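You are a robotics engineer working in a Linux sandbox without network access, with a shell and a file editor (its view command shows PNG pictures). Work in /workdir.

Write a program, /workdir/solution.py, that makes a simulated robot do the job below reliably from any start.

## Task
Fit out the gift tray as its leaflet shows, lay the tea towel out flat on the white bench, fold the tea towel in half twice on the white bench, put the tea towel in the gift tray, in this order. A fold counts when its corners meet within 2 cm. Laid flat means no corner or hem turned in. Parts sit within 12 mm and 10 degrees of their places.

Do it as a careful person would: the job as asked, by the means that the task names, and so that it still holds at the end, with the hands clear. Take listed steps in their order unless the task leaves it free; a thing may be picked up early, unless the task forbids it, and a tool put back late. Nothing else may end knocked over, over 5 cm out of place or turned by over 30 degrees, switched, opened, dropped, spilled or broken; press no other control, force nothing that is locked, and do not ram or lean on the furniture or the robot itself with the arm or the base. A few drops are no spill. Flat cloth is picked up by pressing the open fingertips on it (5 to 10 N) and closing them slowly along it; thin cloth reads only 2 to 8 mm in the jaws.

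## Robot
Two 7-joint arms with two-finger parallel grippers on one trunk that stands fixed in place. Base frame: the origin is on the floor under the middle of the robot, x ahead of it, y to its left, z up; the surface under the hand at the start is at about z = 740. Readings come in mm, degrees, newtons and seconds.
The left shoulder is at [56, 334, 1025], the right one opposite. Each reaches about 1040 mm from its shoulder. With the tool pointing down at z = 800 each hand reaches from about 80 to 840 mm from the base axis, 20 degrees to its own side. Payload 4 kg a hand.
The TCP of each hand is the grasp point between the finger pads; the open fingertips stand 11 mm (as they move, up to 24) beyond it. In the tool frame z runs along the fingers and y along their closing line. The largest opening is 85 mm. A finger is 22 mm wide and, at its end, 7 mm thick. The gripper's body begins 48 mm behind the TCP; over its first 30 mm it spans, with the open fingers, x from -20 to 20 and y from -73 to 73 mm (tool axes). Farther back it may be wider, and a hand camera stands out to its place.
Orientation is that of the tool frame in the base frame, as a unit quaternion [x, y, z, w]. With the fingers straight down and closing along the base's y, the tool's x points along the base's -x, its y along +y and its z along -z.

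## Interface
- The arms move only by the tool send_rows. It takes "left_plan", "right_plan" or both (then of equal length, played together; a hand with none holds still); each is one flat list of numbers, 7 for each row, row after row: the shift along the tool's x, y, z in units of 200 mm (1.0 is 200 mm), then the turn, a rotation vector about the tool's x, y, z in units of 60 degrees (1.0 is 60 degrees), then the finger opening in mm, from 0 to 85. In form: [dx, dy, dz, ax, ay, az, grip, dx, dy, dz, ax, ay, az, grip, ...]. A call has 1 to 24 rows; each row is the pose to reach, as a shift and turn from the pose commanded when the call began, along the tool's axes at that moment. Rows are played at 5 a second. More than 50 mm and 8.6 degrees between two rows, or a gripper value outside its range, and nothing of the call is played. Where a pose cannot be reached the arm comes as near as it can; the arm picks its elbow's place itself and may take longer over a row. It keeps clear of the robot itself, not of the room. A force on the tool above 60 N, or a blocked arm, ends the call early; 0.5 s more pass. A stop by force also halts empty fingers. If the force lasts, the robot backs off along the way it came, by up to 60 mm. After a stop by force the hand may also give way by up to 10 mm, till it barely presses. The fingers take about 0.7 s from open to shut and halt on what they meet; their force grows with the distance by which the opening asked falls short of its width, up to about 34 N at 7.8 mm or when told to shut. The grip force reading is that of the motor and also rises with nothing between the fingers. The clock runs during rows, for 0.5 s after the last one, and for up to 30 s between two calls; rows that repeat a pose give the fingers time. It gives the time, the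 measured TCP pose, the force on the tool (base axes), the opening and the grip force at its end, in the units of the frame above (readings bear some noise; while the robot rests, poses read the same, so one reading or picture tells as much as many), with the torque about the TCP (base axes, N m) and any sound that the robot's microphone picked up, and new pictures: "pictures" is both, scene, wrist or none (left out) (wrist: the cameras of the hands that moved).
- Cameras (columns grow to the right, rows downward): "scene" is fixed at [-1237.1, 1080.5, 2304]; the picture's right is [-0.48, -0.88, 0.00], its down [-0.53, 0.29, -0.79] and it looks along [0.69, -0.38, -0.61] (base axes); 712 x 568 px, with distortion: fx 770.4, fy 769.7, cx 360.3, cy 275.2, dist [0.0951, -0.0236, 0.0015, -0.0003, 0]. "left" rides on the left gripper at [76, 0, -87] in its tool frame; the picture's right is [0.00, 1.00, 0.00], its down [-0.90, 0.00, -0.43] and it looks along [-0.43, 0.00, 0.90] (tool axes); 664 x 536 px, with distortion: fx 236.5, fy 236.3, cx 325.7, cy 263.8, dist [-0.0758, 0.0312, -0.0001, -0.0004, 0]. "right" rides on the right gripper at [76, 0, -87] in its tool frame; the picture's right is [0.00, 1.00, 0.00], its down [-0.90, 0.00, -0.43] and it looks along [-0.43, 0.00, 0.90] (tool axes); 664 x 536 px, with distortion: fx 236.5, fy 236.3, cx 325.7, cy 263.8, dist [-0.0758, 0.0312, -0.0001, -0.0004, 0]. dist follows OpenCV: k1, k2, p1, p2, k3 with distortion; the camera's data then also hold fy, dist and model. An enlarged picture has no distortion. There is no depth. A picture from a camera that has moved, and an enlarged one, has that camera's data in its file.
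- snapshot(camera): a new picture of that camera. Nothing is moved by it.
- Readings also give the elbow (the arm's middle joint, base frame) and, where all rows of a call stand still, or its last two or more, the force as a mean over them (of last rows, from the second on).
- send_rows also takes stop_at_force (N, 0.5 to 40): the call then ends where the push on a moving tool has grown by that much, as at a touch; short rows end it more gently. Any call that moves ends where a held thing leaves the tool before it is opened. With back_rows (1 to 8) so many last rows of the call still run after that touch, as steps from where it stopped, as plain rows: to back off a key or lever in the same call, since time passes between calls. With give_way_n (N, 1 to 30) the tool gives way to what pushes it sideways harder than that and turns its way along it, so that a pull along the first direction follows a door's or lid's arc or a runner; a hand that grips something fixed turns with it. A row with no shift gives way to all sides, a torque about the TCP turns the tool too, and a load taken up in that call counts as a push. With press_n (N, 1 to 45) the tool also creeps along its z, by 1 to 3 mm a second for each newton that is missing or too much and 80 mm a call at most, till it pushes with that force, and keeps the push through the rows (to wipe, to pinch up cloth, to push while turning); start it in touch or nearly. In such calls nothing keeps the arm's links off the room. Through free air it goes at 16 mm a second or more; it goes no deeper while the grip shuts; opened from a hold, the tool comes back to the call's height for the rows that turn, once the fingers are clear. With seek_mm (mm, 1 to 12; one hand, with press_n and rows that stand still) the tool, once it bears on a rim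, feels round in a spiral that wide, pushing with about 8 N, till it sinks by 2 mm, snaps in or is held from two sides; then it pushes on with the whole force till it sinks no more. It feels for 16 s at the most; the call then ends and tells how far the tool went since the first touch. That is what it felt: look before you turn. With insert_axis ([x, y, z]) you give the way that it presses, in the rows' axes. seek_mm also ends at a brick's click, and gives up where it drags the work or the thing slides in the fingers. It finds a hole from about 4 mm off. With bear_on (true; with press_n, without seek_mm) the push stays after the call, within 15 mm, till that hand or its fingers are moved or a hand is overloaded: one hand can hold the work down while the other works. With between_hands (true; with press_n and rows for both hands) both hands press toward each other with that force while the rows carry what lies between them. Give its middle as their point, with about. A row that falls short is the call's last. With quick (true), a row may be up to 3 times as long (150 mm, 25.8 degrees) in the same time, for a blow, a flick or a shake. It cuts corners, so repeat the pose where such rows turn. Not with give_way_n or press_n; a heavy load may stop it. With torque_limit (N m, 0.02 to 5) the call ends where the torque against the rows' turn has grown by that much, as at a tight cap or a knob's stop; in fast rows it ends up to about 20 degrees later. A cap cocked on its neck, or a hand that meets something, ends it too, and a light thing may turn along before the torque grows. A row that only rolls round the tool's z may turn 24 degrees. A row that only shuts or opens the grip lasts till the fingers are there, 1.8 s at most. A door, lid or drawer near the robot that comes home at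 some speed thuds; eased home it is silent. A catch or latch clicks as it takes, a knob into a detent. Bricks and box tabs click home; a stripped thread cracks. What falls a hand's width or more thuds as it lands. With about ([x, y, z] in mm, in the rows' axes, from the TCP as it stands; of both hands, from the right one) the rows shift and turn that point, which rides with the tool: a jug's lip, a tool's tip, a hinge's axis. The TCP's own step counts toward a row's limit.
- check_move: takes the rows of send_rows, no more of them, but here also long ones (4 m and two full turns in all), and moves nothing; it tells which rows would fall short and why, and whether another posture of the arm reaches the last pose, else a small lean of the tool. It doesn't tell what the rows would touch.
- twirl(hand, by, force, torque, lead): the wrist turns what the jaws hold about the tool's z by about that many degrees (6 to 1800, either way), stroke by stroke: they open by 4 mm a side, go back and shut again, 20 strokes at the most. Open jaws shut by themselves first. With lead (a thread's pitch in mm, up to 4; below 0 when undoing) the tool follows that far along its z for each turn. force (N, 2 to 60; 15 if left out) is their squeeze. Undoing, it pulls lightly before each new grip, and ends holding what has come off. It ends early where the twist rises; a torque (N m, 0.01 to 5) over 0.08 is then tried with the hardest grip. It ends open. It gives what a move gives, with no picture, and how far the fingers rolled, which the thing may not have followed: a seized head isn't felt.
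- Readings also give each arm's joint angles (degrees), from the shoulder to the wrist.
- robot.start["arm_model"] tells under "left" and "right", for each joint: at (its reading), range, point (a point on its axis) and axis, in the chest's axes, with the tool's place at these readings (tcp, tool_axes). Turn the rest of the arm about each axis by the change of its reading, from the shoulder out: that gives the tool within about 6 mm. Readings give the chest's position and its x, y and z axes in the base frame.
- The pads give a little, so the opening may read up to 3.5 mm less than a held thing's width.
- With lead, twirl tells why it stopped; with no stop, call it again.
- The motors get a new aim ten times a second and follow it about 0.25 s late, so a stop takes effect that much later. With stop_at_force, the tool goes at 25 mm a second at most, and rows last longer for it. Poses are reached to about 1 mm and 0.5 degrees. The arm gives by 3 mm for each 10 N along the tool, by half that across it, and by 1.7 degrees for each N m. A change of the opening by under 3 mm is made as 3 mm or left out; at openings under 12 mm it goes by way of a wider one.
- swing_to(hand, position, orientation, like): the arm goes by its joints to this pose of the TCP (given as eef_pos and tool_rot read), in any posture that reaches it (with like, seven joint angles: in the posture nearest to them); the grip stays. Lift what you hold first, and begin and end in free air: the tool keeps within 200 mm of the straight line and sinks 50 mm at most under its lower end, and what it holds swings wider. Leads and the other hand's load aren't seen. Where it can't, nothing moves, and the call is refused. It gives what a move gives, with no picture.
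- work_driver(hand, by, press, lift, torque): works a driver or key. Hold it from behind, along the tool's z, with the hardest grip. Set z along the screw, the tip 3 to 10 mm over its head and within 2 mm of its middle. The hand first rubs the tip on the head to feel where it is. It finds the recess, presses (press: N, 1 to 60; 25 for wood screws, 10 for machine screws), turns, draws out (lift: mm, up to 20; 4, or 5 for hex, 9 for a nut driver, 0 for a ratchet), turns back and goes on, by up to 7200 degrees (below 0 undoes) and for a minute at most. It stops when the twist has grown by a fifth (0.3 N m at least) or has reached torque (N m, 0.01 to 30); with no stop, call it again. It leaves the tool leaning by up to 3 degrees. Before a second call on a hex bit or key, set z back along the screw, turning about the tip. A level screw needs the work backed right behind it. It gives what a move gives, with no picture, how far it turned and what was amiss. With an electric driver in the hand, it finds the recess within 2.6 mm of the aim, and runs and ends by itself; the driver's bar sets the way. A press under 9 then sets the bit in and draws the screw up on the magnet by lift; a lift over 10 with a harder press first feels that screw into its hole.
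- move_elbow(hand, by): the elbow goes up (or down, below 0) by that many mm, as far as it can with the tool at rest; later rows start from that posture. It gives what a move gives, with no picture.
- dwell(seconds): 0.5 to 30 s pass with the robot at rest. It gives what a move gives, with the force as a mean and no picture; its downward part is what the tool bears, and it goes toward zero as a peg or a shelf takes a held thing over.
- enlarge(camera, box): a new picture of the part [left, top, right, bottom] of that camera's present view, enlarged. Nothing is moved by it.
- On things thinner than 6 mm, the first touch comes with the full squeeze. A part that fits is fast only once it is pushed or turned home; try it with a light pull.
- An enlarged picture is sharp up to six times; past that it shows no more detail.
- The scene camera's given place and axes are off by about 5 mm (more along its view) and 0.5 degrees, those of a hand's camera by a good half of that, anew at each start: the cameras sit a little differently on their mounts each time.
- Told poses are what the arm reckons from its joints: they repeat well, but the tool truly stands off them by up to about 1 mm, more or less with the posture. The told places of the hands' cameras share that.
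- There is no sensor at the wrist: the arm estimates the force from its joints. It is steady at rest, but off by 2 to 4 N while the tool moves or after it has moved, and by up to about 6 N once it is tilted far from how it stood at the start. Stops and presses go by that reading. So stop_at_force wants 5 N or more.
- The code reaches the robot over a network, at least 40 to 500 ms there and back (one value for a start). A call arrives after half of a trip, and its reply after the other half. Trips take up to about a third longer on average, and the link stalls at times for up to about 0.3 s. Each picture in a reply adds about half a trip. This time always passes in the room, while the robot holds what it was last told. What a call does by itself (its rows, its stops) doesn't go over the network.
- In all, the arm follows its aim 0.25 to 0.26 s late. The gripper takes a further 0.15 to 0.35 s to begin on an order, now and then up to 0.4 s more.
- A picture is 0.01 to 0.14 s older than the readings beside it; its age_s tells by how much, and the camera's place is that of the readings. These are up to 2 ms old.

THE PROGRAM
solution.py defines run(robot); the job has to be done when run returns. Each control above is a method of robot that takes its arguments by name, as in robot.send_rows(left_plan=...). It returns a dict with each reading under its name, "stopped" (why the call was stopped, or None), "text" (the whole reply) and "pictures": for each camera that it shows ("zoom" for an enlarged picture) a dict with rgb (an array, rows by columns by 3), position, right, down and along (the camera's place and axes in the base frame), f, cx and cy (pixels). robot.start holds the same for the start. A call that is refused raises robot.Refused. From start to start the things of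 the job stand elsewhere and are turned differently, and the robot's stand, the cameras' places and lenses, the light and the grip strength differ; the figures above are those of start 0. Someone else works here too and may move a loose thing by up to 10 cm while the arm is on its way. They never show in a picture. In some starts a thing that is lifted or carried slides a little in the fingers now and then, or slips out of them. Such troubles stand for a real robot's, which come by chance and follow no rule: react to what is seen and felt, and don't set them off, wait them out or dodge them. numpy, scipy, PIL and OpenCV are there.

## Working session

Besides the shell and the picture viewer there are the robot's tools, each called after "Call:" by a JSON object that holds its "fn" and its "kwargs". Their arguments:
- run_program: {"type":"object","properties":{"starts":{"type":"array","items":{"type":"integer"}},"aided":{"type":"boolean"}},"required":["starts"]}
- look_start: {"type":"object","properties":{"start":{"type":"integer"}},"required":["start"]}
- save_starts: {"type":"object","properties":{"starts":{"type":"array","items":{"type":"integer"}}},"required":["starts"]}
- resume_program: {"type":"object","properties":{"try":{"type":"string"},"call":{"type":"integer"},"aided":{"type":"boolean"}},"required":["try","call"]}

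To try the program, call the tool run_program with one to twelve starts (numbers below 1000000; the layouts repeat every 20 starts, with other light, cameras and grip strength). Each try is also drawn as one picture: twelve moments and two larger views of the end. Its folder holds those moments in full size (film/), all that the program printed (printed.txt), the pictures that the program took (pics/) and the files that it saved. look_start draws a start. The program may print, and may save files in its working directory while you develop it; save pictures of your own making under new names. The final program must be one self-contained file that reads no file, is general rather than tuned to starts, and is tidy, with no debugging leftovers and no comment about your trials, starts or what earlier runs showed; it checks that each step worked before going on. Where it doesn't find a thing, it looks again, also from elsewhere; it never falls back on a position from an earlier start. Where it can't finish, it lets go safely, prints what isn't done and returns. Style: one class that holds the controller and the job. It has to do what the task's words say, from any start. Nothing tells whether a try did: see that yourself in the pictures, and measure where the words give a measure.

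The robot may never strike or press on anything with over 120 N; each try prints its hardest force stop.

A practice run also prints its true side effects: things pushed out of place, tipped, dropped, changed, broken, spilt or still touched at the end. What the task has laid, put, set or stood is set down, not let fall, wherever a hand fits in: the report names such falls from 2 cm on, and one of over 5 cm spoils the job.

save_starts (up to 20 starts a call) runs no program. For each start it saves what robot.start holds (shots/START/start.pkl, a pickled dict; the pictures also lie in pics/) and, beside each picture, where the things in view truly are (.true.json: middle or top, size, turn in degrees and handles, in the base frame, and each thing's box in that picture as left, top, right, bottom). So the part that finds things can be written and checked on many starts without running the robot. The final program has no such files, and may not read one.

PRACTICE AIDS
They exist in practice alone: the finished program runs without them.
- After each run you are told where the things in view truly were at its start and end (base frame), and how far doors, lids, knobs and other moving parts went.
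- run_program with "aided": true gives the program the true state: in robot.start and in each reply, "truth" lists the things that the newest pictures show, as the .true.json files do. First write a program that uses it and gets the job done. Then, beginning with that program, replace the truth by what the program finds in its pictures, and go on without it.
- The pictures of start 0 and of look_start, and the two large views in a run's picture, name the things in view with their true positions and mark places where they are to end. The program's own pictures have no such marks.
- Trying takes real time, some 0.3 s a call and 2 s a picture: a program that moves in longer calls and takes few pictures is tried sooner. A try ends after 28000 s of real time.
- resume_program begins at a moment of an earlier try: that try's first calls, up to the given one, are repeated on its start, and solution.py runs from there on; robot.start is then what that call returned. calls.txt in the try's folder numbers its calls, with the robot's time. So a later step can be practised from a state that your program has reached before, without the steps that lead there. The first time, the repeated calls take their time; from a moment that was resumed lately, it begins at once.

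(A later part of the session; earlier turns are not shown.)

```bash
cd /workdir/dev; sed -n 1,235p p/3towel.py
```

```text
    # The towel's room on the bench

    def spot(self, x, y, height=0.0):
        """A place given from the bench's near edge and from the tray's side."""
        return vec(self.edge + x, self.side + y, BENCH + height)

    def over(self, hand):
        return self.tip(hand) - self.spot(0, 0)

    def depth(self, y):
        """How far it is from the near edge to the leaflet's foot."""
        return np.polyval(self.foot, np.clip(y, 20, 370))

    def measure_bench(self):
        """Finds the tray's side, the bench's near edge and the parts board."""
        self.view_tray()
        self.side = max(self.in_tray(x, TRAY / 2 + 3, 0)[1] for x in (-TRAY / 2, TRAY / 2))
        pic = self.view((self.tray[0], self.side + 300), 1200)
        places = raster((self.tray[0] - 150, self.side + 220), (170, 200), 1)
        lightness = np.median(np.nan_to_num(tints(pic, places, BENCH)[..., 2], nan=-2), axis=1)
        self.edge = places[np.argmax(lightness > np.percentile(lightness, 70) - 0.25), 0, 0]
        places = raster(self.spot(200, 450)[:2], (170, 200), 2)
        tint = tints(pic, places, BENCH + 6, 1)
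        board = ndimage.binary_opening((tint[..., 2] < -0.55) & (tint[..., 0] < 0) & (tint[..., 1] > 0.02), iterations=3)
        self.board = places[board][:, 1].min(initial=self.side + 500) - self.side
        self.foot = vec(0, 365)

    def measure_leaflet(self, pic, cloth):
        """Finds the line where the leaflet meets the bench, beside what the towel hides of it."""
        places = raster(self.spot(330, 190)[:2], (130, 200), 2)
        groove = ndimage.gaussian_filter1d(tints(pic, places, BENCH)[..., 2], 1.0, axis=0, order=2)
        hidden = cKDTree(cloth).query(places, distance_upper_bound=10)[0] < 10
        slants, lines = straight_edge(np.where(hidden, 0.1, np.nan_to_num(groove).clip(0, 0.012) / 0.012))
        best = np.argmax(lines.max(1))
        row = np.argmax(lines[best] > 0.7 * lines.max())
        if lines.max() > 0.35:
            self.foot = vec(slants[best], 200 + 2 * row - 190 * slants[best])

    def look(self, hand='left', leaflet=False):
        """Looks down on the bench for the towel: the places that it covers, its stripes and its butterflies."""
        if hand == 'left' and not self.holding('right'):
            self.park('right')
        for x, y, z in ((235, 225, 1180), (200, 150, 1200)):
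            pic = self.view(self.spot(x, y - 70 * (hand == 'right'))[:2], z - 40 * (hand == 'right'), 180, BROAD, hand)
            places = raster(self.spot(210, 300)[:2], (210, 297), 1.5)
            for again in (True, False)[not leaflet:]:
                towel = towel_in(pic, places, places[..., 0] < self.edge + self.depth(places[..., 1] - self.side) + 4)
                if again and len(towel[0]):
                    self.measure_leaflet(pic, towel[0])
            if len(towel[0]):
                return towel
        raise Stuck("the tea towel isn't on the bench")

    def off_leaflet(self, at, axes, opening=0):
        x, y, z = (at + hull(opening) @ axes.T - self.spot(0, 0)).T
        behind_tray = self.tray[0] - self.edge + TRAY / 2 + 45
        return np.all(z > 2 * (x - np.maximum(self.depth(y), behind_tray * (y < 0))))

    def clear(self, at, axes, opening):
        """Whether the hand has its fingertips over the bench and keeps off the tray, the leaflet and the parts board."""
        x, y, z = (at + hull(opening) @ axes.T - self.spot(0, 0)).T
        tray = (y < 0) & (np.abs(x + self.edge - self.tray[0]) < TRAY / 2 + 12)
        tops = np.max([50 * tray, 10 * (y > self.board - 2), 28 * (y > self.board + 25)], axis=0)
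        return x[:4].min() > -6 and not np.any((tops > 0) & (z < tops)) and self.off_leaflet(at, axes, opening)

    # Handling cloth

    def bear(self, ways, **options):
        """Moves hands that hold the cloth."""
        if not self.move(ways, **options) or not all(map(self.holding, ways)):
            raise Stuck("the tea towel was lost on the way")

    def hold(self, ways, **options):
        """Takes the cloth through each hand's (x, y, height, yaw) waypoints."""
        self.bear({hand: [reaching(hand, self.spot(*point[:3]), point[3]) for point in way] for hand, way in ways.items()}, **options)

    def line(self):
        """Where the middle of the line from the right hand to the left one is, and its bearing."""
        return vec((self.over('left') + self.over('right'))[:2] / 2, bearing(self.tip('left') - self.tip('right')))

    def carry_line(self, way):
        """Takes the line between the hands through (x, y, bearing, height, roll) waypoints; the hands turn and roll with it."""
        ways, back = {hand: [] for hand in HANDS}, turned(-self.line()[2] * UP)
        for x, y, angle, height, roll in way:
            for hand in HANDS:
                axes = turned(angle * UP) @ turned(vec(roll, 0, 0)) @ back @ self.axes[hand]
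                tip = self.spot(*(vec(x, y) + SIDE[hand] * self.apart() / 2 * heading(angle)), height)
                ways[hand].append(eased(hand, tip - TIP * axes[:, 2], axes, free=self.off_leaflet))
        self.bear(ways, step=25, rest=1)

    def touching(self, hand, place, yaws, opening=50, lean=0):
        """Pose with both open fingertips just over place, as near to that lean as arm and room allow; None if there is none."""
        for yaw in yaws:
            for angle in sorted(range(-34, 35, 2), key=lambda angle: abs(angle - lean)):
                at, axes = pose(vec(place, BENCH + 2 + 11 * abs(heading(angle)[1])), yaw, angle)
                if strain(hand, at, axes, 704) < 2 and abs(twist(hand, at, axes)) < 135 and self.clear(at, axes, opening):
                    return at, axes, opening

    def at_corner(self, hand, corner, slants=(0,)):
        """Pose for pinching up a corner with the fingers closing along its first hem, or at a slant to it; else None."""
        point, closing, ridge = corner
        yaw = wrapped(ridge, 180 + bearing(point - SHOULDER[hand][:2]), 180)
        for slant in slants:
            for inset in (38, 57):
                touch = self.touching(hand, point + inset * heading(closing) + STRIPE * heading(ridge), yaw + slant + vec(0, 180))
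                if touch:
                    return touch

    def press(self, poses, force):
        """Sets each hand's fingertips down at its pose."""
        if not all(poses.values()):
            raise Stuck("the tea towel lies out of reach")
        middle = np.mean([at for at, _, _ in poses.values()], axis=0)
        if not self.move({hand: [(at + 75 * UP + 25 * unit(at - middle), axes, opening), (at - 6 * axes[:, 2], axes)]
                          for hand, (at, axes, opening) in poses.items()}):
            raise Stuck("the hands don't get at the tea towel")
        self.play({hand: [self.shifted(hand, 0)] * 7 for hand in poses}, press_n=force)
        self.yaw.update({hand: bearing(self.axes[hand][:, 1]) - 90 for hand in poses})

    def stroke(self, poses, drags, force=5):
        """Drags the cloth under each hand's pose along the bench."""
        self.press(poses, force)
        count = 3 + int(max(map(np.linalg.norm, drags.values())) / 8)
        self.play({hand: [self.shifted(hand, vec(min(1, k / count) * vec(drags[hand]), 0)) for k in range(1, count + 2)] for hand in poses},
                  press_n=force)
        self.move({hand: [self.shifted(hand, 90 * UP)] for hand in poses})

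    def nip(self, hands):
        """Closes the pressed fingers on the cloth and lifts it a little; tells which hands have missed it."""
        self.play({hand: [self.shifted(hand, 0, self.grip[hand] * share) for share in (0.8, 0.6, 0.4, 0.2, 0, 0)] for hand in hands}, press_n=8)
        self.play({hand: [self.shifted(hand, height * UP) for height in (2.5, 2.5, 2.5, 8, 16, 25)] for hand in hands})
        return [hand for hand in hands if not self.holding(hand)]

    def pinch(self, poses):
        """Pinches up the cloth under each hand's pose."""
        for _ in range(2):
            self.press(poses, 8)
            poses = {hand: poses[hand] for hand in self.nip(poses)}
            if not poses:
                return
        raise Stuck("the tea towel wasn't pinched up")

    def pinch_corners(self, corners):
        self.pinch({hand: self.at_corner(hand, corner, (0, 30, -30, 60, -60)) for hand, corner in corners.items()})

    def release(self, *hands, opening=42, rise=15, back=0):
        """Opens the fingers without their digging into what lies below, and takes them away."""
        self.play({hand: [self.shifted(hand, UP * share * opening / 2 * abs(self.axes[hand][2, 1]), opening) for share in (0.5, 1, 1)]
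                   for hand in hands})
        ways = {hand: [self.shifted(hand, height * UP - back * self.axes[hand][:, 2]) for height in (rise, 90)] for hand in hands}
        if not self.move(ways):
            self.move({hand: way[1:] for hand, way in ways.items()})

    def put_down(self):
        """Sets down in the middle of the towel's room whatever the hands still hold, and takes them away."""
        hands = list(filter(self.holding, HANDS))
        self.move({hand: [self.shifted(hand, 0, 0 if hand in hands else 42)] * 2
                   + [self.shifted(hand, UP * max(0, 130 - self.over(hand)[2]))] for hand in HANDS})
        for hand in HANDS:
            if hand not in hands and self.axes[hand][2, 2] > -0.4:
                self.go(hand, self.shifted(hand, 150 * UP))
                self.swing(hand, *self.abreast(hand, 270))
            if hand not in hands and (hand == 'right' or hands):
                self.park(hand)
        if hands:
            half = np.clip(self.apart() / 2, 95, 130) * (len(hands) - 1)
            self.move({hand: [self.abreast(hand, half, 220)] for hand in hands})
            self.move({hand: [reaching(hand, self.spot(190, 220 + SIDE[hand] * half, height), FACING[hand]) for height in (480, 30)]
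                       for hand in hands})
            self.release(*hands)

    def apart(self):
        return np.linalg.norm(self.tip('left') - self.tip('right'))

    def stretch(self, most):
        """Draws the hands apart till the cloth between them is taut; tells how far apart they may be."""
        middle, line = (self.tip('left') + self.tip('right')) / 2, unit(self.tip('left') - self.tip('right'))
        pulls, span = [], self.apart()
        while True:
            pulls.append((vec(self.reply['right_wrist_force']) - self.reply['left_wrist_force']) @ line / 2)
            if pulls[-1] - min(pulls) > 2.7 or span > most or not all(map(self.holding, HANDS)):
                return span - 7
            span += 8
            self.move({hand: [self.shifted(hand, middle + SIDE[hand] * span / 2 * line - self.tip(hand))] for hand in HANDS}, rest=1)

    def draw_pair(self, way, y, span, **options):
        """Takes the middle of the line between the hands through (x, height) waypoints."""
        self.hold({hand: [(x, y + SIDE[hand] * span / 2, height, self.yaw[hand]) for x, height in way] for hand in HANDS}, **options)

    def settle(self):
        self.read(self.robot.dwell(seconds=1.5))

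    # Getting hold of a long hem

    def abreast(self, hand, out=140, y=275):
        return reaching(hand, vec(480, y + SIDE[hand] * out, 1280), FACING[hand])

    def lift_heap(self, cloth, stripes):
        """Pinches up with the left hand the sharpest corner that it can get at, or else any part of the towel."""
        corners = [(point, *hems[::order]) for point, *hems in tips(cloth, stripes) for order in (1, -1)
                   if point[0] < self.edge + self.depth(point[1] - self.side) - 25]
        inner = cloth[np.argsort(np.linalg.norm(cloth - self.spot(165, 230)[:2], axis=1))[::300]]
        corners += [(point - (STRIPE, 38), 90, 0) for point in inner]
        self.pinch_corners({'left': next((corner for corner in corners if self.at_corner('left', corner)), corners[0])})
        self.hold({'left': [(*self.over('left')[:2], 100, self.yaw['left'])]})
        self.go('left', self.abreast('left'))

    def lowest_point(self, holder):
        """Brings the hanging towel's lowest point to the height of the other hand's camera and finds it from two sides."""
        hand, (place, way, _, asides) = OTHER[holder], HANGING[holder]
        eyes, points = [], []
        for _ in range(10):
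            eye = vec(place + asides[0] * heading(way + 90) - 280 * heading(way), EYE - CAMERA[0])
            self.go(hand, level(eye, way, CAMERA[2]), rest=2)
            if not self.holding(holder):
                break
            pic = self.picture(hand)
            point = hanging_tip(pic, place, way, asides[0] - 15 if hand == 'right' else 140)
            rise = min(-60 if point is None else 45 if point[2] < EYE + 8 else EYE + 30 - point[2], HIGHEST - self.tip(holder)[2])
            if point is None or abs(rise) > 20 and not points:
                eyes, points = [], []
                self.go(holder, self.shifted(holder, rise * UP), step=25)
                continue
            eyes, points, asides = eyes[-1:] + [pic['position']], points[-1:] + [point], asides[::-1]
            if len(points) == 2 and np.linalg.norm(crossing(eyes, points)[:2] - place) < 150:
                return crossing(eyes, points)
        raise Stuck("the hanging tea towel's lowest corner wasn't seen")

    def take_lowest(self, holder, height):
        """Lets the towel hang from one hand and grips its lowest corner with the other; tells how far down that was."""
        hand, (place, way, joints, _) = OTHER[holder], HANGING[holder]
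        self.go(hand, (*self.abreast(hand, 270), 85))
        self.swing(hand, *level(vec(place, 1090), way, 200), joints)
        hang = pose(vec(place, height), 180 + bearing(place - SHOULDER[holder][:2]) - 90 * SIDE[holder], 0, 75 * SIDE[holder])
```

```bash
cd /workdir/dev; sed -n 236,460p p/3towel.py
```

```text
        if holder == 'left':
            self.go(holder, hang)
        else:
            self.swing(holder, *hang, (49, 15, 0, 50, 0, 40, 90))
        self.settle()
        for _ in range(3):
            corner = self.lowest_point(holder) + 20 * UP
            self.go(hand, level(corner - 45 * UP, way, 60), level(corner - 25 * UP, way, 10), level(corner, way, -4), step=25, rest=1)
            self.play({hand: [self.shifted(hand, 0, 0)] * 5})
            if self.holding(hand):
                length = np.linalg.norm(self.at['left'] - self.at['right'])
                self.move({hand: [self.abreast(hand)] for hand in HANDS})
                return length
            self.go(hand, self.shifted(hand, -40 * (UP + self.axes[hand][:, 2]), 85))
        raise Stuck("the hanging tea towel's lowest corner wasn't gripped")

    def take_diagonal(self):
        """Goes hand after hand to the lowest corner till the hands hold opposite corners; tells how far these are apart."""
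        holder = 'left'
        for count in range(5):
            length = self.take_lowest(holder, HIGHEST if count else 1450)
            if not all(map(self.holding, HANDS)):
                break
            if count and length > 472 - 10 * count:
                return length
            self.play({holder: [self.shifted(holder, 0, 60)] * 4})
            holder = OTHER[holder]
        raise Stuck("opposite corners of the tea towel weren't found")

    def take_hem(self, span):
        """Lays the towel down doubled along its diagonal and gets hold of both ends of the long hem that lies on top."""
        far, self.yaw = min(370, self.depth(200), self.depth(370)) - 5, dict(FACING)
        self.draw_pair([(far, 310)], 35 + span / 2, span - 10, rest=2)
        span = self.stretch(500)
        self.draw_pair([(far, 268), (far - 60, 235), (90, 60)], 35 + span / 2, span, step=28)
        self.hold({'left': [(70, 35 + span, 40, FACING['left'])], 'right': [(70, 35, 14, FACING['right'])]})
        self.release('right')
        cloth, stripes, _ = self.look('right', leaflet=True)
        if sum(extent(stripe) ** 2 * np.sign(np.subtract(*ends(stripe))[0]) for stripe in stripes[:4]) < 0:
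            self.pinch_corners({'right': outermost(cloth, stripes, -30)})
            return
        self.pinch_corners({'right': outermost(cloth, stripes, -100)})
        self.release('left')
        self.pinch_corners({'left': outermost(cloth[cloth[:, 0] >= min(self.edge + 135, cloth[:, 0].max())], stripes, 30)})

    # Laying the towel out

    def lay_by_hem(self, way):
        """Lets the towel hang from its held hem and lays it down, away from the robot (way 1) or toward it (-1)."""
        room, middle = min(self.depth(0), self.depth(TOWEL[1]), 365), min(self.board + 19, 500) / 2
        turn = 90 - self.line()[2]
        lifts = {hand: (*self.over(hand)[:2], 70, self.yaw[hand]) for hand in HANDS}
        self.yaw = {hand: yaw + turn * (yaw != FACING[hand]) for hand, yaw in self.yaw.items()}
        start, span = -16 if way > 0 else room - 5, min(self.apart() - 5, 395)
        self.hold({hand: [lifts[hand], (170, middle + SIDE[hand] * span / 2, 375, self.yaw[hand])] for hand in HANDS}, rest=2)
        span = self.stretch(420)
        self.draw_pair([(start, 338)], middle, span, step=28)
        self.settle()
        if way < 0:
            self.draw_pair([(start, 310), (start - 75, 265), (60, 55), (22, 22)], middle, span, step=28)
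            return self.release(*HANDS)
        # The free hem goes down past the bench's edge, so that it is drawn up onto the bench and can't turn in.
        end = min(room - 6, 335) - STRIPE
        self.draw_pair([(start, 255), (start + 70, 240), (end - 25, 45), (end, 24)], middle, span, step=28)
        poses = {hand: self.touching(hand, self.tip(hand)[:2] - (0, 9 * SIDE[hand]), [self.yaw[hand]], 40) for hand in HANDS}
        if all(poses.values()) and self.move({hand: [(at - 3 * axes[:, 2], axes)] for hand, (at, axes, _) in poses.items()}):
            self.play({hand: [self.shifted(hand, vec(0, SIDE[hand] * out, 0), opening)
                              for opening, out in ((0, 0), (0, 0), (14, 0), (28, 4), (42, 10), (42, 18), (42, 24), (42, 26))]
                       for hand in HANDS}, press_n=4)
        self.release(*HANDS)

    def smooth(self, cloth, hem, narrow):
        """Strokes the corners of a long hem outward, to draw out the pleats that the fingers have left."""
        poses, drags = {}, {}
        for (hand, (point, along, across)), lack in zip(hem_corners(cloth, hem)[0].items(), np.clip(narrow, 0, 12)):
            poses[hand] = self.touching(hand, point + 12 * heading(along) + STRIPE * heading(across), [wrapped(across, 180, 180)], 0)
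            drags[hand] = -(TOWEL[1] + 3 - extent(hem)) / 2 * heading(along) - lack * heading(across)
        self.stroke(poses, drags)

    def spread(self):
        """Lays the towel out flat; gives its stripes, the far one first, and its butterflies."""
        lays, smoothed, squared = 0, 0, 0
        for count in range(40):
            cloth, stripes, marks = self.look(leaflet=count < 2)
            hems = sorted((stripe for stripe in stripes[:2] if extent(stripe) > 280), key=lambda stripe: -stripe[:, 0].mean())
            flaws = [flaw(cloth, hem) for hem in hems]
            laid = len(hems) == 2 and lies_square(hems)
            if laid and max(*flaws, narrowing(hems).max() - 4) < min(5 + squared, 12):
                return hems, marks
            squared += laid
            try:
                if laid and min(flaws) < 12 and max(flaws) < 26 and smoothed < 2:
                    smoothed += 1
                    self.smooth(cloth, hems[np.argmax(flaws)], narrowing(hems))
                    continue
                for k in np.argsort(np.maximum(flaws, 8), kind='stable')[:2 * (lays < 5)]:
                    corners, beyond = hem_corners(cloth, hems[k])
                    if flaws[k] < 30 and all(self.at_corner(hand, corners[hand]) for hand in HANDS):
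                        lays, smoothed = lays + 1, 0
                        self.pinch_corners(corners)
                        self.lay_by_hem(-1 if beyond else 1)
                        break
                else:
                    lays, smoothed = 0, 0
                    self.lift_heap(cloth, stripes)
                    self.take_hem(self.take_diagonal())
                    self.lay_by_hem(-1)
            except Stuck as trouble:
                self.note(trouble)
                self.put_down()
        raise Stuck("the tea towel isn't laid flat")

    # Folding the towel and putting it away

    def folded(self, size):
        """Looks at the folded towel and checks its outline."""
        cloth, stripes, marks = self.look()
        cloth = cloth[cloth[:, 1] > self.side + 24]
        excess = oblong(cloth)[1] - size
        if excess.max() > 13 or excess.min() < -20:
            raise Stuck("the tea towel's corners don't meet")
        return cloth, stripes, marks

    def bring_in_reach(self, corners, marks):
        """Draws the flat towel toward the tray till the right hand can pinch its middle; tells where its corners then count."""
        middles = corners.mean(1)
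        way = next((way for way in range(0, 130, 10) if self.touching('right', middles[1] - (0, way), [180])), 0)
        if not way:
            return corners
        self.stroke({hand: self.touching(hand, middle - (0, 45), [270], 30) for hand, middle in zip(HANDS, middles)},
                    {hand: (0, -way - 14) for hand in HANDS}, 8)
        return followed(corners, marks, self.look()[2])

    def fold_once(self, corners, marks):
        """Lifts the flat towel by the middles of its long hems and lays it down doubled, the fold toward the tray."""
        corners = self.bring_in_reach(corners, marks)
        yaw = bearing((corners[:, 0] - corners[:, 1]).sum(0)) + 90
        self.pinch({hand: self.touching(hand, middle, [yaw]) for hand, middle in zip(HANDS, corners.mean(1))})
        x = min(172, self.depth(100) - 166, self.depth(370) - 166)
        self.carry_line([(*self.line(), 60, 0)] + [(x, y, 0, height, roll) for y, height, roll in (
            (380, 240, 35), (380, 240, 35), (345, 190, 40), (200, 60, 50), (160, 15, 50), (112, 8, 50))])
        self.release(*HANDS, opening=30, rise=4, back=35)

    def doubled(self, corners, marks):
        """Looks at the doubled towel: the places that it covers, and how far its lower half juts out at the far and near hem."""
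        cloth, stripes, moved = self.folded((TOWEL[0], TOWEL[1] / 2))
        upper, dyed = followed(corners[:, 0], marks, moved), np.concatenate(stripes)
        out = heading(bearing(upper[0] - upper[1]) + 90)
        juts = []
        for end in upper:
            along = (dyed[np.abs((dyed - end) @ (out[1], -out[0])) < 25] - end) @ out
            juts.append(along.max() if along.max() > 3 else min(along.max(), TOWEL[1] - 6 + 2 * along.min()))
        return cloth, vec(juts)

    def true_up(self, cloth, jut):
        """Strokes the upper half along the lower one by that much."""
        middle, size, turn, _ = oblong(cloth)
        out = heading(turn + 90)
        self.stroke({'left': self.touching('left', middle + np.sign(jut) * (size[1] / 2 - 50) * out, [270 + turn], 75)}, {'left': jut * out})

    def pinch_doubled(self, cloth):
        """Pinches up both layers of the doubled towel at the ends of its middle line; tells whether the lower one has come along."""
        middle, _, turn, _ = oblong(cloth)
        out = heading(turn + 90)
        along = (cloth[np.abs((cloth - middle) @ heading(turn)) < 25] - middle) @ out
        hem, fold = middle + np.percentile(along, 99.7) * out, middle + np.percentile(along, 0.3) * out
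        self.pinch({'left': self.touching('left', hem - 11.5 * out, [270 + turn], lean=18),
                    'right': self.touching('right', fold + 10 * out, [270 + turn])})
        self.carry_line([(*self.line(), 55, 0)])
        tint = tints(self.picture('left', BELOW), hem + raster((0, -18), (5, 7), 1) @ (heading(turn), out), BENCH + 1)
        self.wedge = np.median(tint[..., 0] + 0.7 * tint[..., 1])
        return self.wedge < 0.04

    def fold_again(self):
        """Turns the doubled towel, held by its middle line, and lays it down with the new fold toward the tray."""
        start, x = self.line(), np.clip(self.depth(200) - 190, 135, 200)
        self.carry_line([(*(start + share * ((x, 110, 0) - start)), 190, 0) for share in np.linspace(0, 1, 7)]
                        + [(x, y, 0, height, roll) for y, height, roll in (
                            (360, 175, 35), (360, 175, 35), (325, 135, 40), (220, 45, 50), (190, 16, 50), (150, 10, 50))])
        self.release(*HANDS, opening=32, rise=4, back=35)
        return self.folded((TOWEL[1] / 2, TOWEL[0] / 2))[0]

    def stow(self, cloth):
        """Scoops the folded towel up by its last fold and draws it over the boxes into the tray's wide bay."""
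        middle, size, turn, _ = oblong(cloth)
        folds = {hand: middle + SIDE[hand] * 88 * heading(turn) - size[1] / 2 * heading(turn + 90) for hand in HANDS}

        def scoop(*steps):
            return {hand: [scooping(vec(folds[hand] + (0, y), BENCH + z), opening) for y, z, opening in steps] for hand in HANDS}
        self.move({hand: [(way[0][0] + (25 * SIDE[hand], 0, 0), *way[0][1:]), way[1]] for hand, way in scoop((-12, 120, 46), (-12, 50, 46)).items()}, rest=1)
        self.move(scoop((-12, 1, 46)), step=15, rest=1)
        self.move(scoop((35, 0.5, 46)), step=10, rest=1)
        self.play(scoop(*[(35, 1, opening) for opening in (36, 26, 16, 0, 0)]))
        x, y, angle = self.line()
        self.carry_line([(x, y + 45, angle, 75, -10), (x, y + 45, angle, 230, -25)]
                        + [(*(self.in_tray(0, y, 0) - self.spot(0, 0))[:2], self.skew, height, roll - 50) for y, height, roll in (
                            (130, 230, 15), (120, 168, 15), (40, 110, 10), (-35, 55, 3), (-72, 17, 0))])
        # The trailing fingers brush the upright fold over as they leave.
        self.play({hand: [self.shifted(hand, vec(-y * heading(self.skew + 90), z), 26)
                          for y, z in ((0, 0), (0, 0), (8, 1), (18, 4), (27, 12), (30, 30), (30, 70), (30, 110))] for hand in HANDS})

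    def fetch(self):
        """Takes the towel from the tray by one of its butterflies and sets it down on the bench."""
        self.park('right')
        places = raster(self.tray, 200, 1.5)
        printed = places[ndimage.binary_opening(green(tints(self.view(self.tray, 1150, 180, BROAD), places, TRAY_FLOOR + 12, 0.8)), iterations=2)]
        if not len(printed):
            raise Stuck("the tea towel wasn't found")
        place = printed[np.argmin(np.linalg.norm(printed - self.in_tray(0, -32, 0)[:2], axis=1))]
        self.go('left', (*pose(vec(place, PART_TOP + 25), 180), 50))
        self.go('left', pose(vec(place, TRAY_FLOOR), 180), step=12, stop_at_force=12)
        self.play({'left': [self.shifted('left', 0)] * 4}, press_n=8)
        self.nip(['left'])
        self.go('left', self.shifted('left', 430 * UP))
        self.put_down()
```

```bash
cd /workdir/dev; cat dbg.py fbase.py g3.py mk.sh t37.py; cat t52.py; cat lk.py; cat caps.py
```

```text
import pickle, time, sys
np.set_printoptions(precision=1, suppress=True, linewidth=200)
LOG = open('log.txt', 'w')
_print = print
def print(*a):
    _print(*a, file=LOG, flush=True)
SHORT = {'purple card divider': 'div', 'pink notelet box': 'pink', 'blue seal box': 'blue', 'yellow peg box': 'yellow', 'gift tray': 'tray', 'tea towel': 'towel', 'gift set leaflet': 'leaflet', 'gift parts board': 'board'}
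class Spy:
    def __init__(self, robot):
        self.r = robot; self.start = robot.start; self.Refused = robot.Refused; self.truth = {}; self.n = 0; self.tag = ''; self.calls = 0; self.job = None; self.t = 0
        self.take(robot.start)
    def take(self, r):
        self.t = r.get('t', self.t)
        for t in r.get('truth') or []:
            if 'centre' in t:
                o = self.truth.get(t['name'])
                if o and t['name'] != 'tea towel' and (np.linalg.norm(np.subtract(o['centre'], t['centre'])) > 2.5 or abs(o['tilt'] - t['tilt']) > 2):
                    print('      [%s %s y%d t%d]' % (SHORT.get(t['name']), np.array(t['centre'], int), t['yaw'], t['tilt']))
                self.truth[t['name']] = t
    def __getattr__(self, name):
        f = getattr(self.r, name)
        def call(**k):
            try: r = f(**k)
            except self.Refused as e:
                print('   refused', name, str(e)[:200]); raise
            self.take(r); self.calls += 1
            if time.time() - T0 > LIMIT: print("TIME UP"); raise SystemExit
            if r.get('stopped'): print('   #%d stopped:' % self.calls, r['stopped'][:110].split("; the comm")[0][8:])
            for cam, p in (r.get('pictures') or {}).items():
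                self.n += 1
                q = dict(p); q['rgb'] = cv2.imencode('.jpg', np.ascontiguousarray(p['rgb']), [cv2.IMWRITE_JPEG_QUALITY, 98, cv2.IMWRITE_JPEG_SAMPLING_FACTOR, cv2.IMWRITE_JPEG_SAMPLING_FACTOR_444])[1]
                keep = {a: b for a, b in vars(self.job).items() if a not in ('robot', 'reply')}
                pickle.dump(dict(pic=q, truth=dict(self.truth), tag=self.tag, args=k, job=keep, call=self.calls), open('cap%03d_%s.pkl' % (self.n, self.tag), 'wb'))
            return r
        return call
def brief(x):
    if isinstance(x, (tuple, list)): return '(' + ' '.join(brief(y) for y in x) + ')'
    if isinstance(x, dict): return '{..}' if 'rgb' in x or len(x) > 4 else '{' + ' '.join('%s:%s' % (k[0], brief(v)) for k, v in x.items()) + '}'
    if isinstance(x, np.ndarray): return str(x) if x.size < 5 else 'R(y%.1f t%.0f)' % (bearing(x[:, 0]), np.degrees(np.arccos(min(1, abs(x[2, 2]))))) if x.shape == (3, 3) else str(x.round().astype(int).tolist()) if x.size <= 12 else 'arr'
    if isinstance(x, (float, np.floating)): return '%.1f' % x
    return str(x)[:60]
class Dbg(GiftJob):
    def __init__(self, robot):
        super().__init__(Spy(robot)); self.robot.job = self
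    def true(self, name): return self.robot.truth.get(name)
    def picture(self, hand, box=None):
        f = sys._getframe(1)
        while f.f_code.co_name in ('view', '<listcomp>', 'traced', 'overviews'): f = f.f_back
        self.robot.tag = f.f_code.co_name.replace('_', '')
        return super().picture(hand, box)
    def scene(self, tag):
        self.robot.tag = tag; self.robot.snapshot(camera='scene')
    def show(self, tag, h):
        s = self.reply
        print('#%d' % self.robot.calls, tag, 't', s['t'], h[0], self.tip(h).round(1), 'F', s[h + '_wrist_force'], 'w', s[h + '_grip_width'], 'gf', s[h + '_grasp_force'])
    def play(self, paths, **o):
        ok = super().play(paths, **o)
        if not ok and not self.reply['stopped']:
            for h, p in paths.items(): print('   #%d short' % self.robot.calls, h, self.at[h].round(), 'for', p[-1][0].round(), np.round(self.reply[h + '_joint angles']))
        return ok
    def corners(self):
        t = self.true('tea towel')
        if not t: return
        c = np.array(t['own_corners'])
        print('     true', c.astype(int).tolist(), t['lies_open'], 'top', t['top_z'])
        return c
def trace(*names):
    for n in names:
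        def make(n):
            f = getattr(Dbg, n)
            def traced(self, *a, **k):
                r = f(self, *a, **k)
                print('#%d t%d' % (self.robot.calls, self.robot.t), n, brief(a)[:110], '->', brief(r)[:150], *(('tray', self.tray, brief(self.skew)) if n in ('rim_seen', 'survey') else ()))
                return r
            setattr(Dbg, n, traced)
        make(n)
T0, LIMIT = time.time(), 2400
T0, LIMIT = time.time(), 2700
def pairs(c): return [int(np.linalg.norm(c[i] - c[j])) for i, j in ((0, 1), (3, 2), (0, 3), (1, 2), (0, 2), (1, 3))]
def ints(a): return str(np.round(np.array(a, float)).astype(int).tolist()).replace(' ', '')
class T(Dbg):
    fails = 0
    def note(self, e):
        print('#%d t%d !! %s' % (self.robot.calls, self.robot.t, e)); self.fails += 1
        if self.fails > 8: raise SystemExit
    def tc(self): return np.array(self.true('tea towel')['own_corners']) - self.spot(0, 0)
    def joints(self, h): return h[0] + ints(self.reply[h + '_joint angles'])
    def look(self, hand='left', leaflet=False):
        cloth, stripes, marks = super().look(hand, leaflet); m, s, a, g = oblong(cloth); t = self.true('tea towel'); c = self.tc()
        print('#%d t%d look%s' % (self.robot.calls, self.robot.t, hand[0]), ints(s), 'a%.0f' % a, ['%d/%d' % (extent(p), flaw(cloth, p)) for p in sorted(stripes[:2], key=lambda p: -p[:, 0].mean()) if extent(p) > 100],
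              'n' + ints(narrowing(stripes[:2])) if len(stripes) > 1 and extent(stripes[1]) > 280 else '', 'm%d' % len(marks), '|', t['lies_open'], ints(c), ints(pairs(c)))
        return cloth, stripes, marks
    def press(self, poses, force):
        super().press(poses, force); self.z = {h: self.over(h)[2] for h in poses}
    def play(self, paths, **o):
        r = super().play(paths, **o)
        if o.get('press_n') == 8: self.w = {h: self.width(h) for h in HANDS}
        return r
    def nip(self, hands):
        r = super().nip(hands)
        print('#%d   pinch' % self.robot.calls, *['%s %s y%d l%d z%.0f w%.1f>%.1f' % (h[0], ints(self.over(h)[:2]), self.yaw.get(h, 0) % 360, np.degrees(np.arccos(min(1, -self.axes[h][2, 2]))), getattr(self, 'z', {}).get(h, 0), self.w[h], self.width(h)) for h in hands])
        return r
    def swing(self, hand, at, axes, like=None):
        r = super().swing(hand, at, axes, like)
        if not r or like is not None and np.abs(np.subtract(like, self.reply[hand + '_joint angles'])).max() > 35: print('      swing', r, self.joints(hand))
        return r
    def lowest_point(self, holder):
        try: p = super().lowest_point(holder)
        except Stuck as e:
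            if not self.holding(holder): raise
            p = None
        c = self.tc() + self.spot(0, 0); low = c[np.argmin(c[:, 2])]
        print('#%d t%d  low' % (self.robot.calls, self.robot.t), holder[0], 'z%d' % self.tip(holder)[2], 'err', None if p is None else ints(p - low), ints(low - self.tip(holder)))
        return low if p is None or np.linalg.norm(p - low) > 60 else p
    def take_lowest(self, holder, height):
        r = super().take_lowest(holder, height)
        print('#%d   grab L%d' % (self.robot.calls, r), 'w%.1f' % self.width(OTHER[holder])); return r
    def stretch(self, b):
        a = self.apart(); r = super().stretch(b); print('      stretch %d -> %d' % (a, r)); return r
    def lay_by_hem(self, way):
        print('      LAY', way); super().lay_by_hem(way)
    def stroke(self, poses, drags, force=5):
        print('      STROKE', sys._getframe(1).f_code.co_name, *[h[0] + ints(p[0][:2] - self.spot(0, 0)[:2]) + '+' + ints(drags[h]) for h, p in poses.items() if p]); super().stroke(poses, drags, force)
LIMIT = 3400
class X(T):
    def folded(self, size):
        cloth, stripes, marks = self.look(); cloth = cloth[cloth[:, 1] > self.side + 24]
        if np.abs(oblong(cloth)[1] - size).max() > 60: raise Stuck('far from folded')
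        return cloth, stripes, marks
    def snap(self, tag, *hands):
        for h in hands: self.robot.tag = tag; self.robot.enlarge(camera=h, box=[166, 200, 486, 440])
    def offs(self, order):
        c = self.tc(); return ' '.join(ints(c[a, :2] - c[b, :2]) for a, b in order)
    def cycle(self):
        hems, marks = self.spread(); corners = np.array([ends(hem) for hem in hems]); c = self.tc()
        k = [[np.argmin(np.linalg.norm(c[:, :2] + self.spot(0, 0)[:2] - p, axis=1)) for p in row] for row in corners]   # [far, near][left, right]
        one = [(k[0][1], k[0][0]), (k[1][1], k[1][0])]; two = [(k[1][0], k[0][0]), (k[1][1], k[0][1])]
        print('FLAT t%d foot' % self.robot.t, self.foot * (100, 1), self.true('tea towel')['lies_open'], 'middle err', ints([corners[i].mean(0) - self.spot(0, 0)[:2] - c[k[i], :2].mean(0) for i in (0, 1)]))
        self.fold_once(corners, marks)
        for n in range(4):
            try: cloth, juts = self.doubled(corners, marks)
            except Stuck as e:
                if 'upper' not in str(e): raise
                print('      (%s)' % e); cloth, juts = self.folded((313, 216))[0], vec(5, 5)
            print('FOLD1' if not n else 'TRUED', 'juts', ints(juts), 'true lower-upper', self.offs(one))
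            if 3 < juts.mean() < 11 or n == 3 or self.rng.random() < 0.25 and not n: break
            self.true_up(cloth, juts.mean() - 6 if juts.mean() > 3 else min(juts.mean() - 6, -11))
        for n in range(3):
            ok = self.pinch_doubled(cloth); print('WEDGE %.3f' % self.wedge, ok)
            if ok or n == 2: break
            self.carry_line([(*self.line(), 12, 0)]); self.release(*HANDS, opening=50)
            cloth = self.folded((313, 216))[0]; print('RETRY true', self.offs(one))
        cloth = self.fold_again(); print('FOLD2 t%d' % self.robot.t, pairs(self.tc()), 'halves', self.offs(one), 'sides', self.offs(two), 'size', ints(oblong(cloth)[1]))
        self.stow(cloth); self.park('right'); self.view_tray()
        print('STOWED t%d' % self.robot.t, pairs(self.tc()), 'halves', self.offs(one), 'sides', self.offs(two), ints(self.tc() + self.spot(0, 0) - vec(self.tray, 744)), self.true('tea towel')['top_z'])
        self.robot.tag = 'stowed'; self.robot.enlarge(camera='left', box=list(CLOSE))
        if time.time() - T0 > LIMIT - 500: raise SystemExit
        self.fetch()
def run(robot):
    j = X(robot); j.rng = np.random.default_rng(int(j.at['left'][0] * 10))
    j.survey()
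    try:
        j.fit_in_divider()
        for colour in BOXES: print('BOX', colour, j.fit_in_box(colour))
    except Stuck as e: print('TRAY STUCK', e)
    j.measure_bench(); print('END bench t%d' % j.robot.t, int(j.edge), int(j.side), j.board)
    try:
        while True:
            try: j.cycle()
            except Stuck as e:
                j.note(e); j.put_down()
                if 'on the bench' in str(e):
                    try: j.fetch()
                    except Stuck as e: j.note(e)
            except Exception:
                import traceback; j.note(traceback.format_exc()[-600:]); j.put_down()
    except SystemExit: pass
#!/bin/bash
cd /workdir/dev; cat p/[0-8]*.py dbg.py "$@" > ../solution.py; python3 -c "compile(open('../solution.py').read(),'s','exec')"
from fake import *
import itertools
G=load()
def marks(j,c,n=5): return [j.spot(c[0]+dx,c[1]+dy)[:2] for dx in (-80,0,80) for dy in (160,80,0,-80,-160)[:n]]
for n,((tx,ty,depth),keep) in enumerate(itertools.product(LAYOUTS+((380,-130,400),(380,-30,400),(430,-30,318)),HANDS[:1])):
    r=Fake(); j=G['X'](r); j.rng=np.random.default_rng(0)
    j.tray=vec(tx,ty); j.edge,j.side,j.board,j.foot=tx-199,ty+135,470,vec(0,depth)
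    for h in HANDS: j.swing(h,*PARKED[h])
    r.truth=[dict(name='tea towel',centre=[0,0,0],own_corners=[[530,260,1040],[500,0,1200],[560,0,1100],[530,0,1350]],lies_open=.3,top_z=0,tilt=0,yaw=0)]; j.robot.take(dict(truth=r.truth))
    ap=(299,370) if keep=='right' else (299,205)
    tri=np.array([(70,35),(70,535),ap]); pts=raster((200,300),(200,290),2).reshape(-1,2); pts=pts[[cv2.pointPolygonTest(np.float32(tri),tuple(map(float,p)),False)>0 for p in pts[:]]]
    k=vec(70,35) if keep=='right' else vec(70,535); d=unit(k-ap); nn=heading(bearing(d)+90); nn*=-np.sign(nn[0])
    st=np.array([ap+d*s+nn*(18+w) for s in range(0,400,2) for w in (-3,0,3)])
    O=j.spot(0,0)[:2]; X=min(depth-160,184)
    q=[(rect(j,(200,260),(150,150)),[]),(pts+O,[st+O]),flat(j,(160,240),l=405),flat(j,(160,240),l=415),flat(j,(X,245),l=420),flat(j,(X,245))]
    x1=min(172,depth-166); x2=np.clip(depth-190,135,200)
    def look(hand='left',leaflet=False):
        if hand=='left' and not j.holding('right'): j.park('right')
        j.go(hand,(*reaching(hand,j.spot(159,225-70*(hand=='right'),330-40*(hand=='right')),180),85)); 
        f=sys._getframe(1); who=f.f_code.co_name
        if who=='bring_in_reach': return None,None,marks(j,(X,245+j.drag))
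        if who=='folded':
            if f.f_back.f_code.co_name=='fold_again': return rect(j,(x2,215),(216,156)),[],[]
            return rect(j,(x1,210),(313,226)),[rect(j,(x1+k*138,210),(6,226)) for k in (-1,1)],marks(j,(x1,90),2)
        return (*(q.pop(0) if len(q)>1 else q[0]),marks(j,(X,245)))
    j.look=look; j.measure_bench=lambda:0; j.view_tray=lambda:0; j.survey=lambda:0; j.fetch=lambda:0
    def picture(hand,box=None): return dict(position=j.at[hand]+j.axes[hand]@CAMERA)
    j.picture=picture; G['tints']=lambda *a:np.zeros((3,3,3))
    def ht(pic,place,way,lm):
        h='left' if way>0 else 'right'; z=j.tip(h)[2]-(380 if h=='left' else 470); return vec(place,z) if z<1077 else None
    G['hanging_tip']=ht
    def note(e): print('NOTE',e)
    j.note=note
    j.lowest_point=lambda h:G['GiftJob'].lowest_point(j,h)
    st0=j.stroke
    def st1(p,d,force=5): j.drag=list(d.values())[0][1]; st0(p,d,force)
    j.stroke=st1
    gaps={}; play=j.play
    def pl(paths,**o):
        if len(paths)==2:
            for (a,A,_),(b,B,_) in zip(paths['left'],paths['right']):
                s=np.linspace(100,310,8)[:,None]; g=np.linalg.norm((a-s*A[:,2])[:,None]-(b-s*B[:,2]),axis=-1).min()
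                if g<165: w=r.where(); gaps[w]=int(min(gaps.get(w,999),g))
        return play(paths,**o)
    j.play=pl
    try: j.cycle()
    except G['Stuck'] as e: print('STUCK',e)
    print(tx,ty,depth,keep,int(r.r['t']),len(q),*[(k,v) for k,v in r.bad.items() if 'lowest' not in k[0] and 'look' not in k[0]],gaps)
import sys
from caps import *
def measures(cloth, stripe, way):
    a,b=sorted(ends(stripe),key=lambda p:-p@way)
    pts=near(stripe,a,70); u=unit(near(stripe,a,20).mean(0)-near(stripe,a,90).mean(0)); n=heading(bearing(u)+90); m=near(stripe,a,30).mean(0)
    n*=-np.sign((cloth.mean(0)-m)@n)
    s,t=(cloth-a)@u,(cloth-m)@n
    band=t[(s>-45)&(s<-8)]; col=s[(t>-30)&(t<8)]
    return np.percentile(band,99.5)-18, 18-np.percentile(band,0.5), np.percentile(col,99.7), -np.percentile(col,0.3)
for d in caps(sys.argv[1]+'_start*/cap*look*')+caps(sys.argv[1]+'_start*/cap*stowed*'):
    t=d['truth']['tea towel']; c=np.array(t['own_corners']); j=d['job']
    if not 0.22<t['lies_open']<0.3 or np.ptp(c[:,:2],axis=0).max()>70 or d['args']['camera']!='left': continue
    q=pic_of(d); tray='stowed' in d['file']
    if not tray and c[:,0].mean()<d['job']['edge']+230: continue
    P=raster(j['tray']+(0,-32),(131,99),1) if tray else raster((j['edge']+200,j['side']+230),(190,200),1.5)
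    cl,st,mk=towel_in(q,P,True,750 if tray else 745)
    if not len(cl): print(name(d),'none'); continue
    m=measures(cl,st[0],vec(1,0)); D=np.linalg.norm(c[:,None,:2]-c[:,:2],axis=-1)
    top=near(st[0],max(ends(st[0]),key=lambda p:p[0]),10).mean(0)+(4,18)
    print(name(d),'hemjut %.0f topw %.0f endjut %.0f len %.0f'%m,'size',oblong(cl)[1].round(),[int(extent(s)) for s in st[:3]],len(mk),'| pairs',int(max(D[0,1],D[2,3],D[0,3],D[1,2])),'all',int(D.max()),(c[:,:2]-top).round().astype(int).tolist())
import sys
from caps import *
ims=[];lab=[]
D=sum([caps(p+'/cap*look*') for p in sys.argv[1].split(',')],[])
if len(sys.argv)>2: D=eval('D'+sys.argv[2]) if sys.argv[2][0]=='[' else [d for d in D if d['call'] in eval(sys.argv[2])]
cols=int(sys.argv[3]) if len(sys.argv)>3 else 5
for d in D:
    q=pic_of(d); j=d['job']; P=raster((j["edge"]+210,j["side"]+300),(210,298),1.5)
    cl,st,mk=towel_in(q,P,P[...,0]<j["edge"]+np.polyval(j["foot"] if j["foot"][1]!=290 else (0,400),np.clip(P[...,1]-j["side"],20,370))+4); im=ortho(q,P,743).copy()
    def px(p): return tuple(int(v) for v in np.round((p-P[0,0])/1.5)[::-1])
    if len(cl):
        m=np.zeros(P.shape[:2],bool); m[tuple(np.round((cl-P[0,0])/1.5).astype(int).T)]=1; im[m&~ndimage.binary_erosion(m)]=(255,0,0)
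    for c in d['truth']['tea towel']['own_corners']: cv2.circle(im,px(vec(c[:2])),4,(0,120,255),1)
    fc=tips(cl,st) if len(cl) else []; fc=[c for c in fc if c[0][0]<j['edge']+370]
    for i,c in enumerate(fc[:4]):
        cv2.line(im,px(c[0]),px(c[0]+36*heading(c[1])),(0,200,0) if i==0 else (255,160,0),2); cv2.line(im,px(c[0]),px(c[0]+18*heading(c[2])),(0,200,0) if i==0 else (255,160,0),2)
    ims.append(im[::-1,::-1]); lab.append(name(d)[3:].split('/')[0]+' #%d '%d['call']+' '.join('%d'%flaw(cl,p) for p in st[:2] if extent(p)>380))
sheet(ims[:30],cols,1600//cols,labels=lab)
import pickle, glob, cv2, numpy as np
def cap(f):
    d = pickle.load(open(f, 'rb')); p = d['pic']
    p['rgb'] = cv2.imdecode(p['rgb'], cv2.IMREAD_COLOR)
    d['file'] = f
    return d
def caps(pattern): return [cap(f) for f in sorted(glob.glob('/workdir/runs/' + pattern))]
def sheet(ims, cols, w, out='/workdir/v/m.png', labels=None):
    h = int(max(w * im.shape[0] / im.shape[1] for im in ims)); tiles = []
    for i, im in enumerate(ims):
        if im.dtype != np.uint8: im = np.clip(im, 0, 255).astype(np.uint8)
        if im.ndim == 2: im = np.dstack([im] * 3)
        t = np.zeros((h, w, 3), np.uint8); r = cv2.resize(im[..., ::-1], (w, int(w * im.shape[0] / im.shape[1])), interpolation=cv2.INTER_AREA); t[:r.shape[0]] = r
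        if labels: cv2.putText(t, str(labels[i]), (3, 13), 0, 0.45, (0, 0, 255), 1)
        tiles.append(t)
    while len(tiles) % cols: tiles.append(tiles[0] * 0)
    cv2.imwrite(out, np.vstack([np.hstack(tiles[i:i + cols]) for i in range(0, len(tiles), cols)]))
def name(d): return d['file'].split('/')[-2].replace('_start', 's') + '/' + d['file'].split('/')[-1][3:-4]
exec(open('/workdir/dev/p/0head.py').read())
np.set_printoptions(precision=1,suppress=True,linewidth=250)
def pic_of(d):
    h=d['args']['camera']
    q=corrected(d['pic'],d['job']['fix'][h])
    return dict(q,white=d['job']['white'][h] if h in d['job']['white'] else bench_colour(q))
def ortho(q,P,z):
    uv=project(q,lift(P,z)).astype(np.float32); return cv2.remap(q['rgb'],uv[...,0],uv[...,1],1)
```

```bash
cd /workdir/dev; cat fake.py; cat t48.py; cat kin.py; ls; cp -r p p_x4
```

```text
"""Ideal robot that follows rows; reports poses that the arm model finds hard."""
import sys,pickle,os,numpy as np
from caps import *
START=pickle.load(open('/workdir/shots/0/start.pkl','rb'))
class Fake:
    class Refused(Exception): pass
    def __init__(s):
        s.start=dict(START); s.r={k:v for k,v in START.items()}; s.r['stopped']=None; s.r['pictures']={}; s.r['t']=0; s.bad={}; s.truth=[]
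        s.r['right_elbow']=[0,0,2000]; s.r['left_joint angles']=s.r['right_joint angles']=[0,20,0,0,0,0,0]
    def where(s):
        f=sys._getframe(2); n=[]
        while f: n.append((f.f_code.co_name,f.f_lineno)); f=f.f_back
        n=[a for a in n if a[0] not in ('call','play','move','go','hold','traced','<module>','<listcomp>','<dictcomp>','draw_pair','press','pinch','release','nip','stroke','st1','pl','bear','carry_line','where')]
        return '%s:%d'%n[0]
    def send_rows(s,**k):
        for h in HANDS:
            if h+'_plan' not in k: continue
            rows=np.reshape(k[h+'_plan'],(-1,7)); at=vec(s.r[h+'_eef_pos']); R=Rotation.from_quat(s.r[h+'_tool_rot']).as_matrix(); pa,pR=at,R; q=3 if k.get('quick') else 1
            assert len(rows)<=24
            for r in rows:
                a,A=at+R@r[:3]*200,R@turned(r[3:6]*60)
                assert np.linalg.norm(a-pa)<=50*q and np.degrees(Rotation.from_matrix(pR.T@A).magnitude())<=8.6*q and 0<=r[6]<=85,(s.where(),a-pa,r[6]); pa,pR=a,A
                v,tw=strain(h,a,A,704),twist(h,a,A)
                if v>15 or abs(tw)>150 or a[2]<745: key=(s.where(),h[0]); s.bad[key]=max(s.bad.get(key,(0,)),(int(v),int(tw),a.astype(int).tolist()))
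            s.r[h+'_eef_pos'],s.r[h+'_tool_rot'],s.r[h+'_grip_width']=a,Rotation.from_matrix(A).as_quat(),max(r[6],2.5)
        s.r['t']+=len(rows)/5+0.8
        return dict(s.r)
    def swing_to(s,hand,position,orientation,like=None): s.r[hand+'_eef_pos'],s.r[hand+'_tool_rot']=position,orientation; return dict(s.r)
    def dwell(s,seconds): s.r['t']+=seconds; return dict(s.r)
    def move_elbow(s,**k): return dict(s.r)
    def snapshot(s,camera): return dict(s.r,truth=[dict(t) for t in s.truth],pictures={})
    def enlarge(s,camera,box): return s.snapshot(camera)
def rect(j,c,size,a=0):
    g=raster((0,0),np.array(size)/2,2).reshape(-1,2); return j.spot(*c)[:2]+g[:,:1]*heading(a)+g[:,1:]*heading(a+90)
def flat(j,c,a=0,l=433): return rect(j,c,(313,l),a),[rect(j,np.array(c)+k*138.5*heading(a),(6,l),a) for k in (-1,1)]
LAYOUTS=((380,-130,340),(380,20,370),(430,-130,330),(430,-30,340),(480,-80,400),(480,20,345))
def load():
    os.chdir('/tmp'); G={}; exec(open('/workdir/solution.py').read(),G); G['print']=lambda *a:None; return G
import sys
from caps import *
ims=[];lab=[]
for spec in sys.argv[1].split(','):
    run,calls=spec.split(':'); calls=[int(c) for c in calls.split('+')]
    for d in caps(run+'/cap*look*'):
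        if d['call'] not in calls: continue
        q=pic_of(d); j=d['job']; c=np.array(d['truth']['tea towel']['own_corners'])
        for k,p in enumerate(c):
            P=raster(p[:2],60,0.5); im=ortho(q,P,743).copy()
            u=project(q,p); V=project(q,lift(P,743.)); i=np.unravel_index(np.argmin(np.linalg.norm(V-u,axis=-1)),P.shape[:2])
            cv2.circle(im,(int(i[1]),int(i[0])),4,(255,0,0),1)
            ims.append(im[::-1,::-1]); lab.append(name(d).split('/')[0][3:]+' #%d c%d z%d'%(d['call'],k,p[2]-740))
sheet(ims,8,220,labels=lab)
import numpy as np, pickle
from scipy.spatial.transform import Rotation as Rot
from scipy.optimize import least_squares
d=pickle.load(open('/workdir/shots/0/start.pkl','rb'))
def fk(h,q):
    m=d['arm_model'][h]; R=np.eye(3); t=np.zeros(3); pts=[]
    for a,p,q0,qi in zip(m['axis'],m['point'],m['at'],q):
        pts.append(R@np.array(p)+t)
        Ri=Rot.from_rotvec(np.array(a)/np.linalg.norm(a)*np.radians(qi-q0)).as_matrix()
        t=t+R@(np.array(p)-Ri@p); R=R@Ri
    c=np.array(d['chest position'])
    return R@np.array(m['tcp'])+t+c, R@np.array(m['tool_axes']).T, np.array(pts)+c
if __name__=='__main__':
    np.set_printoptions(precision=2,suppress=True)
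    for h in ('left','right'):
        for q in ([0,20,0,90,0,70,0],[0,20,0,90,0,70,90],[30,20,0,90,0,70,90],[0,0,0,2,0,0,0]):
            p,R,pts=fk(h,q); print(h,q,p,'x',R[:,0],'z',R[:,2]); 
        print(pts)
    print(fk('right',[-33.5, 36.1, -91.1, 117.9, 34.0, 21.6, 175.4])[2])
base.py
cam.py
caps.py
dbg.py
e1.py
e10.py
e11.py
e12.py
e13.py
e14.py
e15.py
e16.py
e17.py
e18.py
e19.py
e2.py
e20.py
e21.py
e3.py
e4.py
e5.py
e6.py
e7.py
e8.py
e9.py
f1.py
f2.py
f3.py
f4.py
f5.py
f6.py
f7.py
fake.py
fbase.py
g1.py
g2.py
g3.py
job.py
kin.py
last.sh
lk.py
lk0.py
mk.sh
mont.py
orth.py
p
p043
p048
p049
p051
sim.py
sol043.py
st.py
state.py
t1.py
t10.py
t11.py
t12.py
t13.py
t14.py
t15.py
t16.py
t17.py
t18.py
t19.py
t2.py
t20.py
t21.py
t22.py
t23.py
t24.py
t3.py
t30.py
t31.py
t32.py
t33.py
t34.py
t35.py
t36.py
t37.py
t38.py
t39.py
t4.py
t40.py
t41.py
t42.py
t43.py
t44.py
t45.py
t46.py
t47.py
t48.py
t49.py
t5.py
t50.py
t51.py
t52.py
t6.py
t7.py
t8.py
t9.py
var.py
vis.py
```

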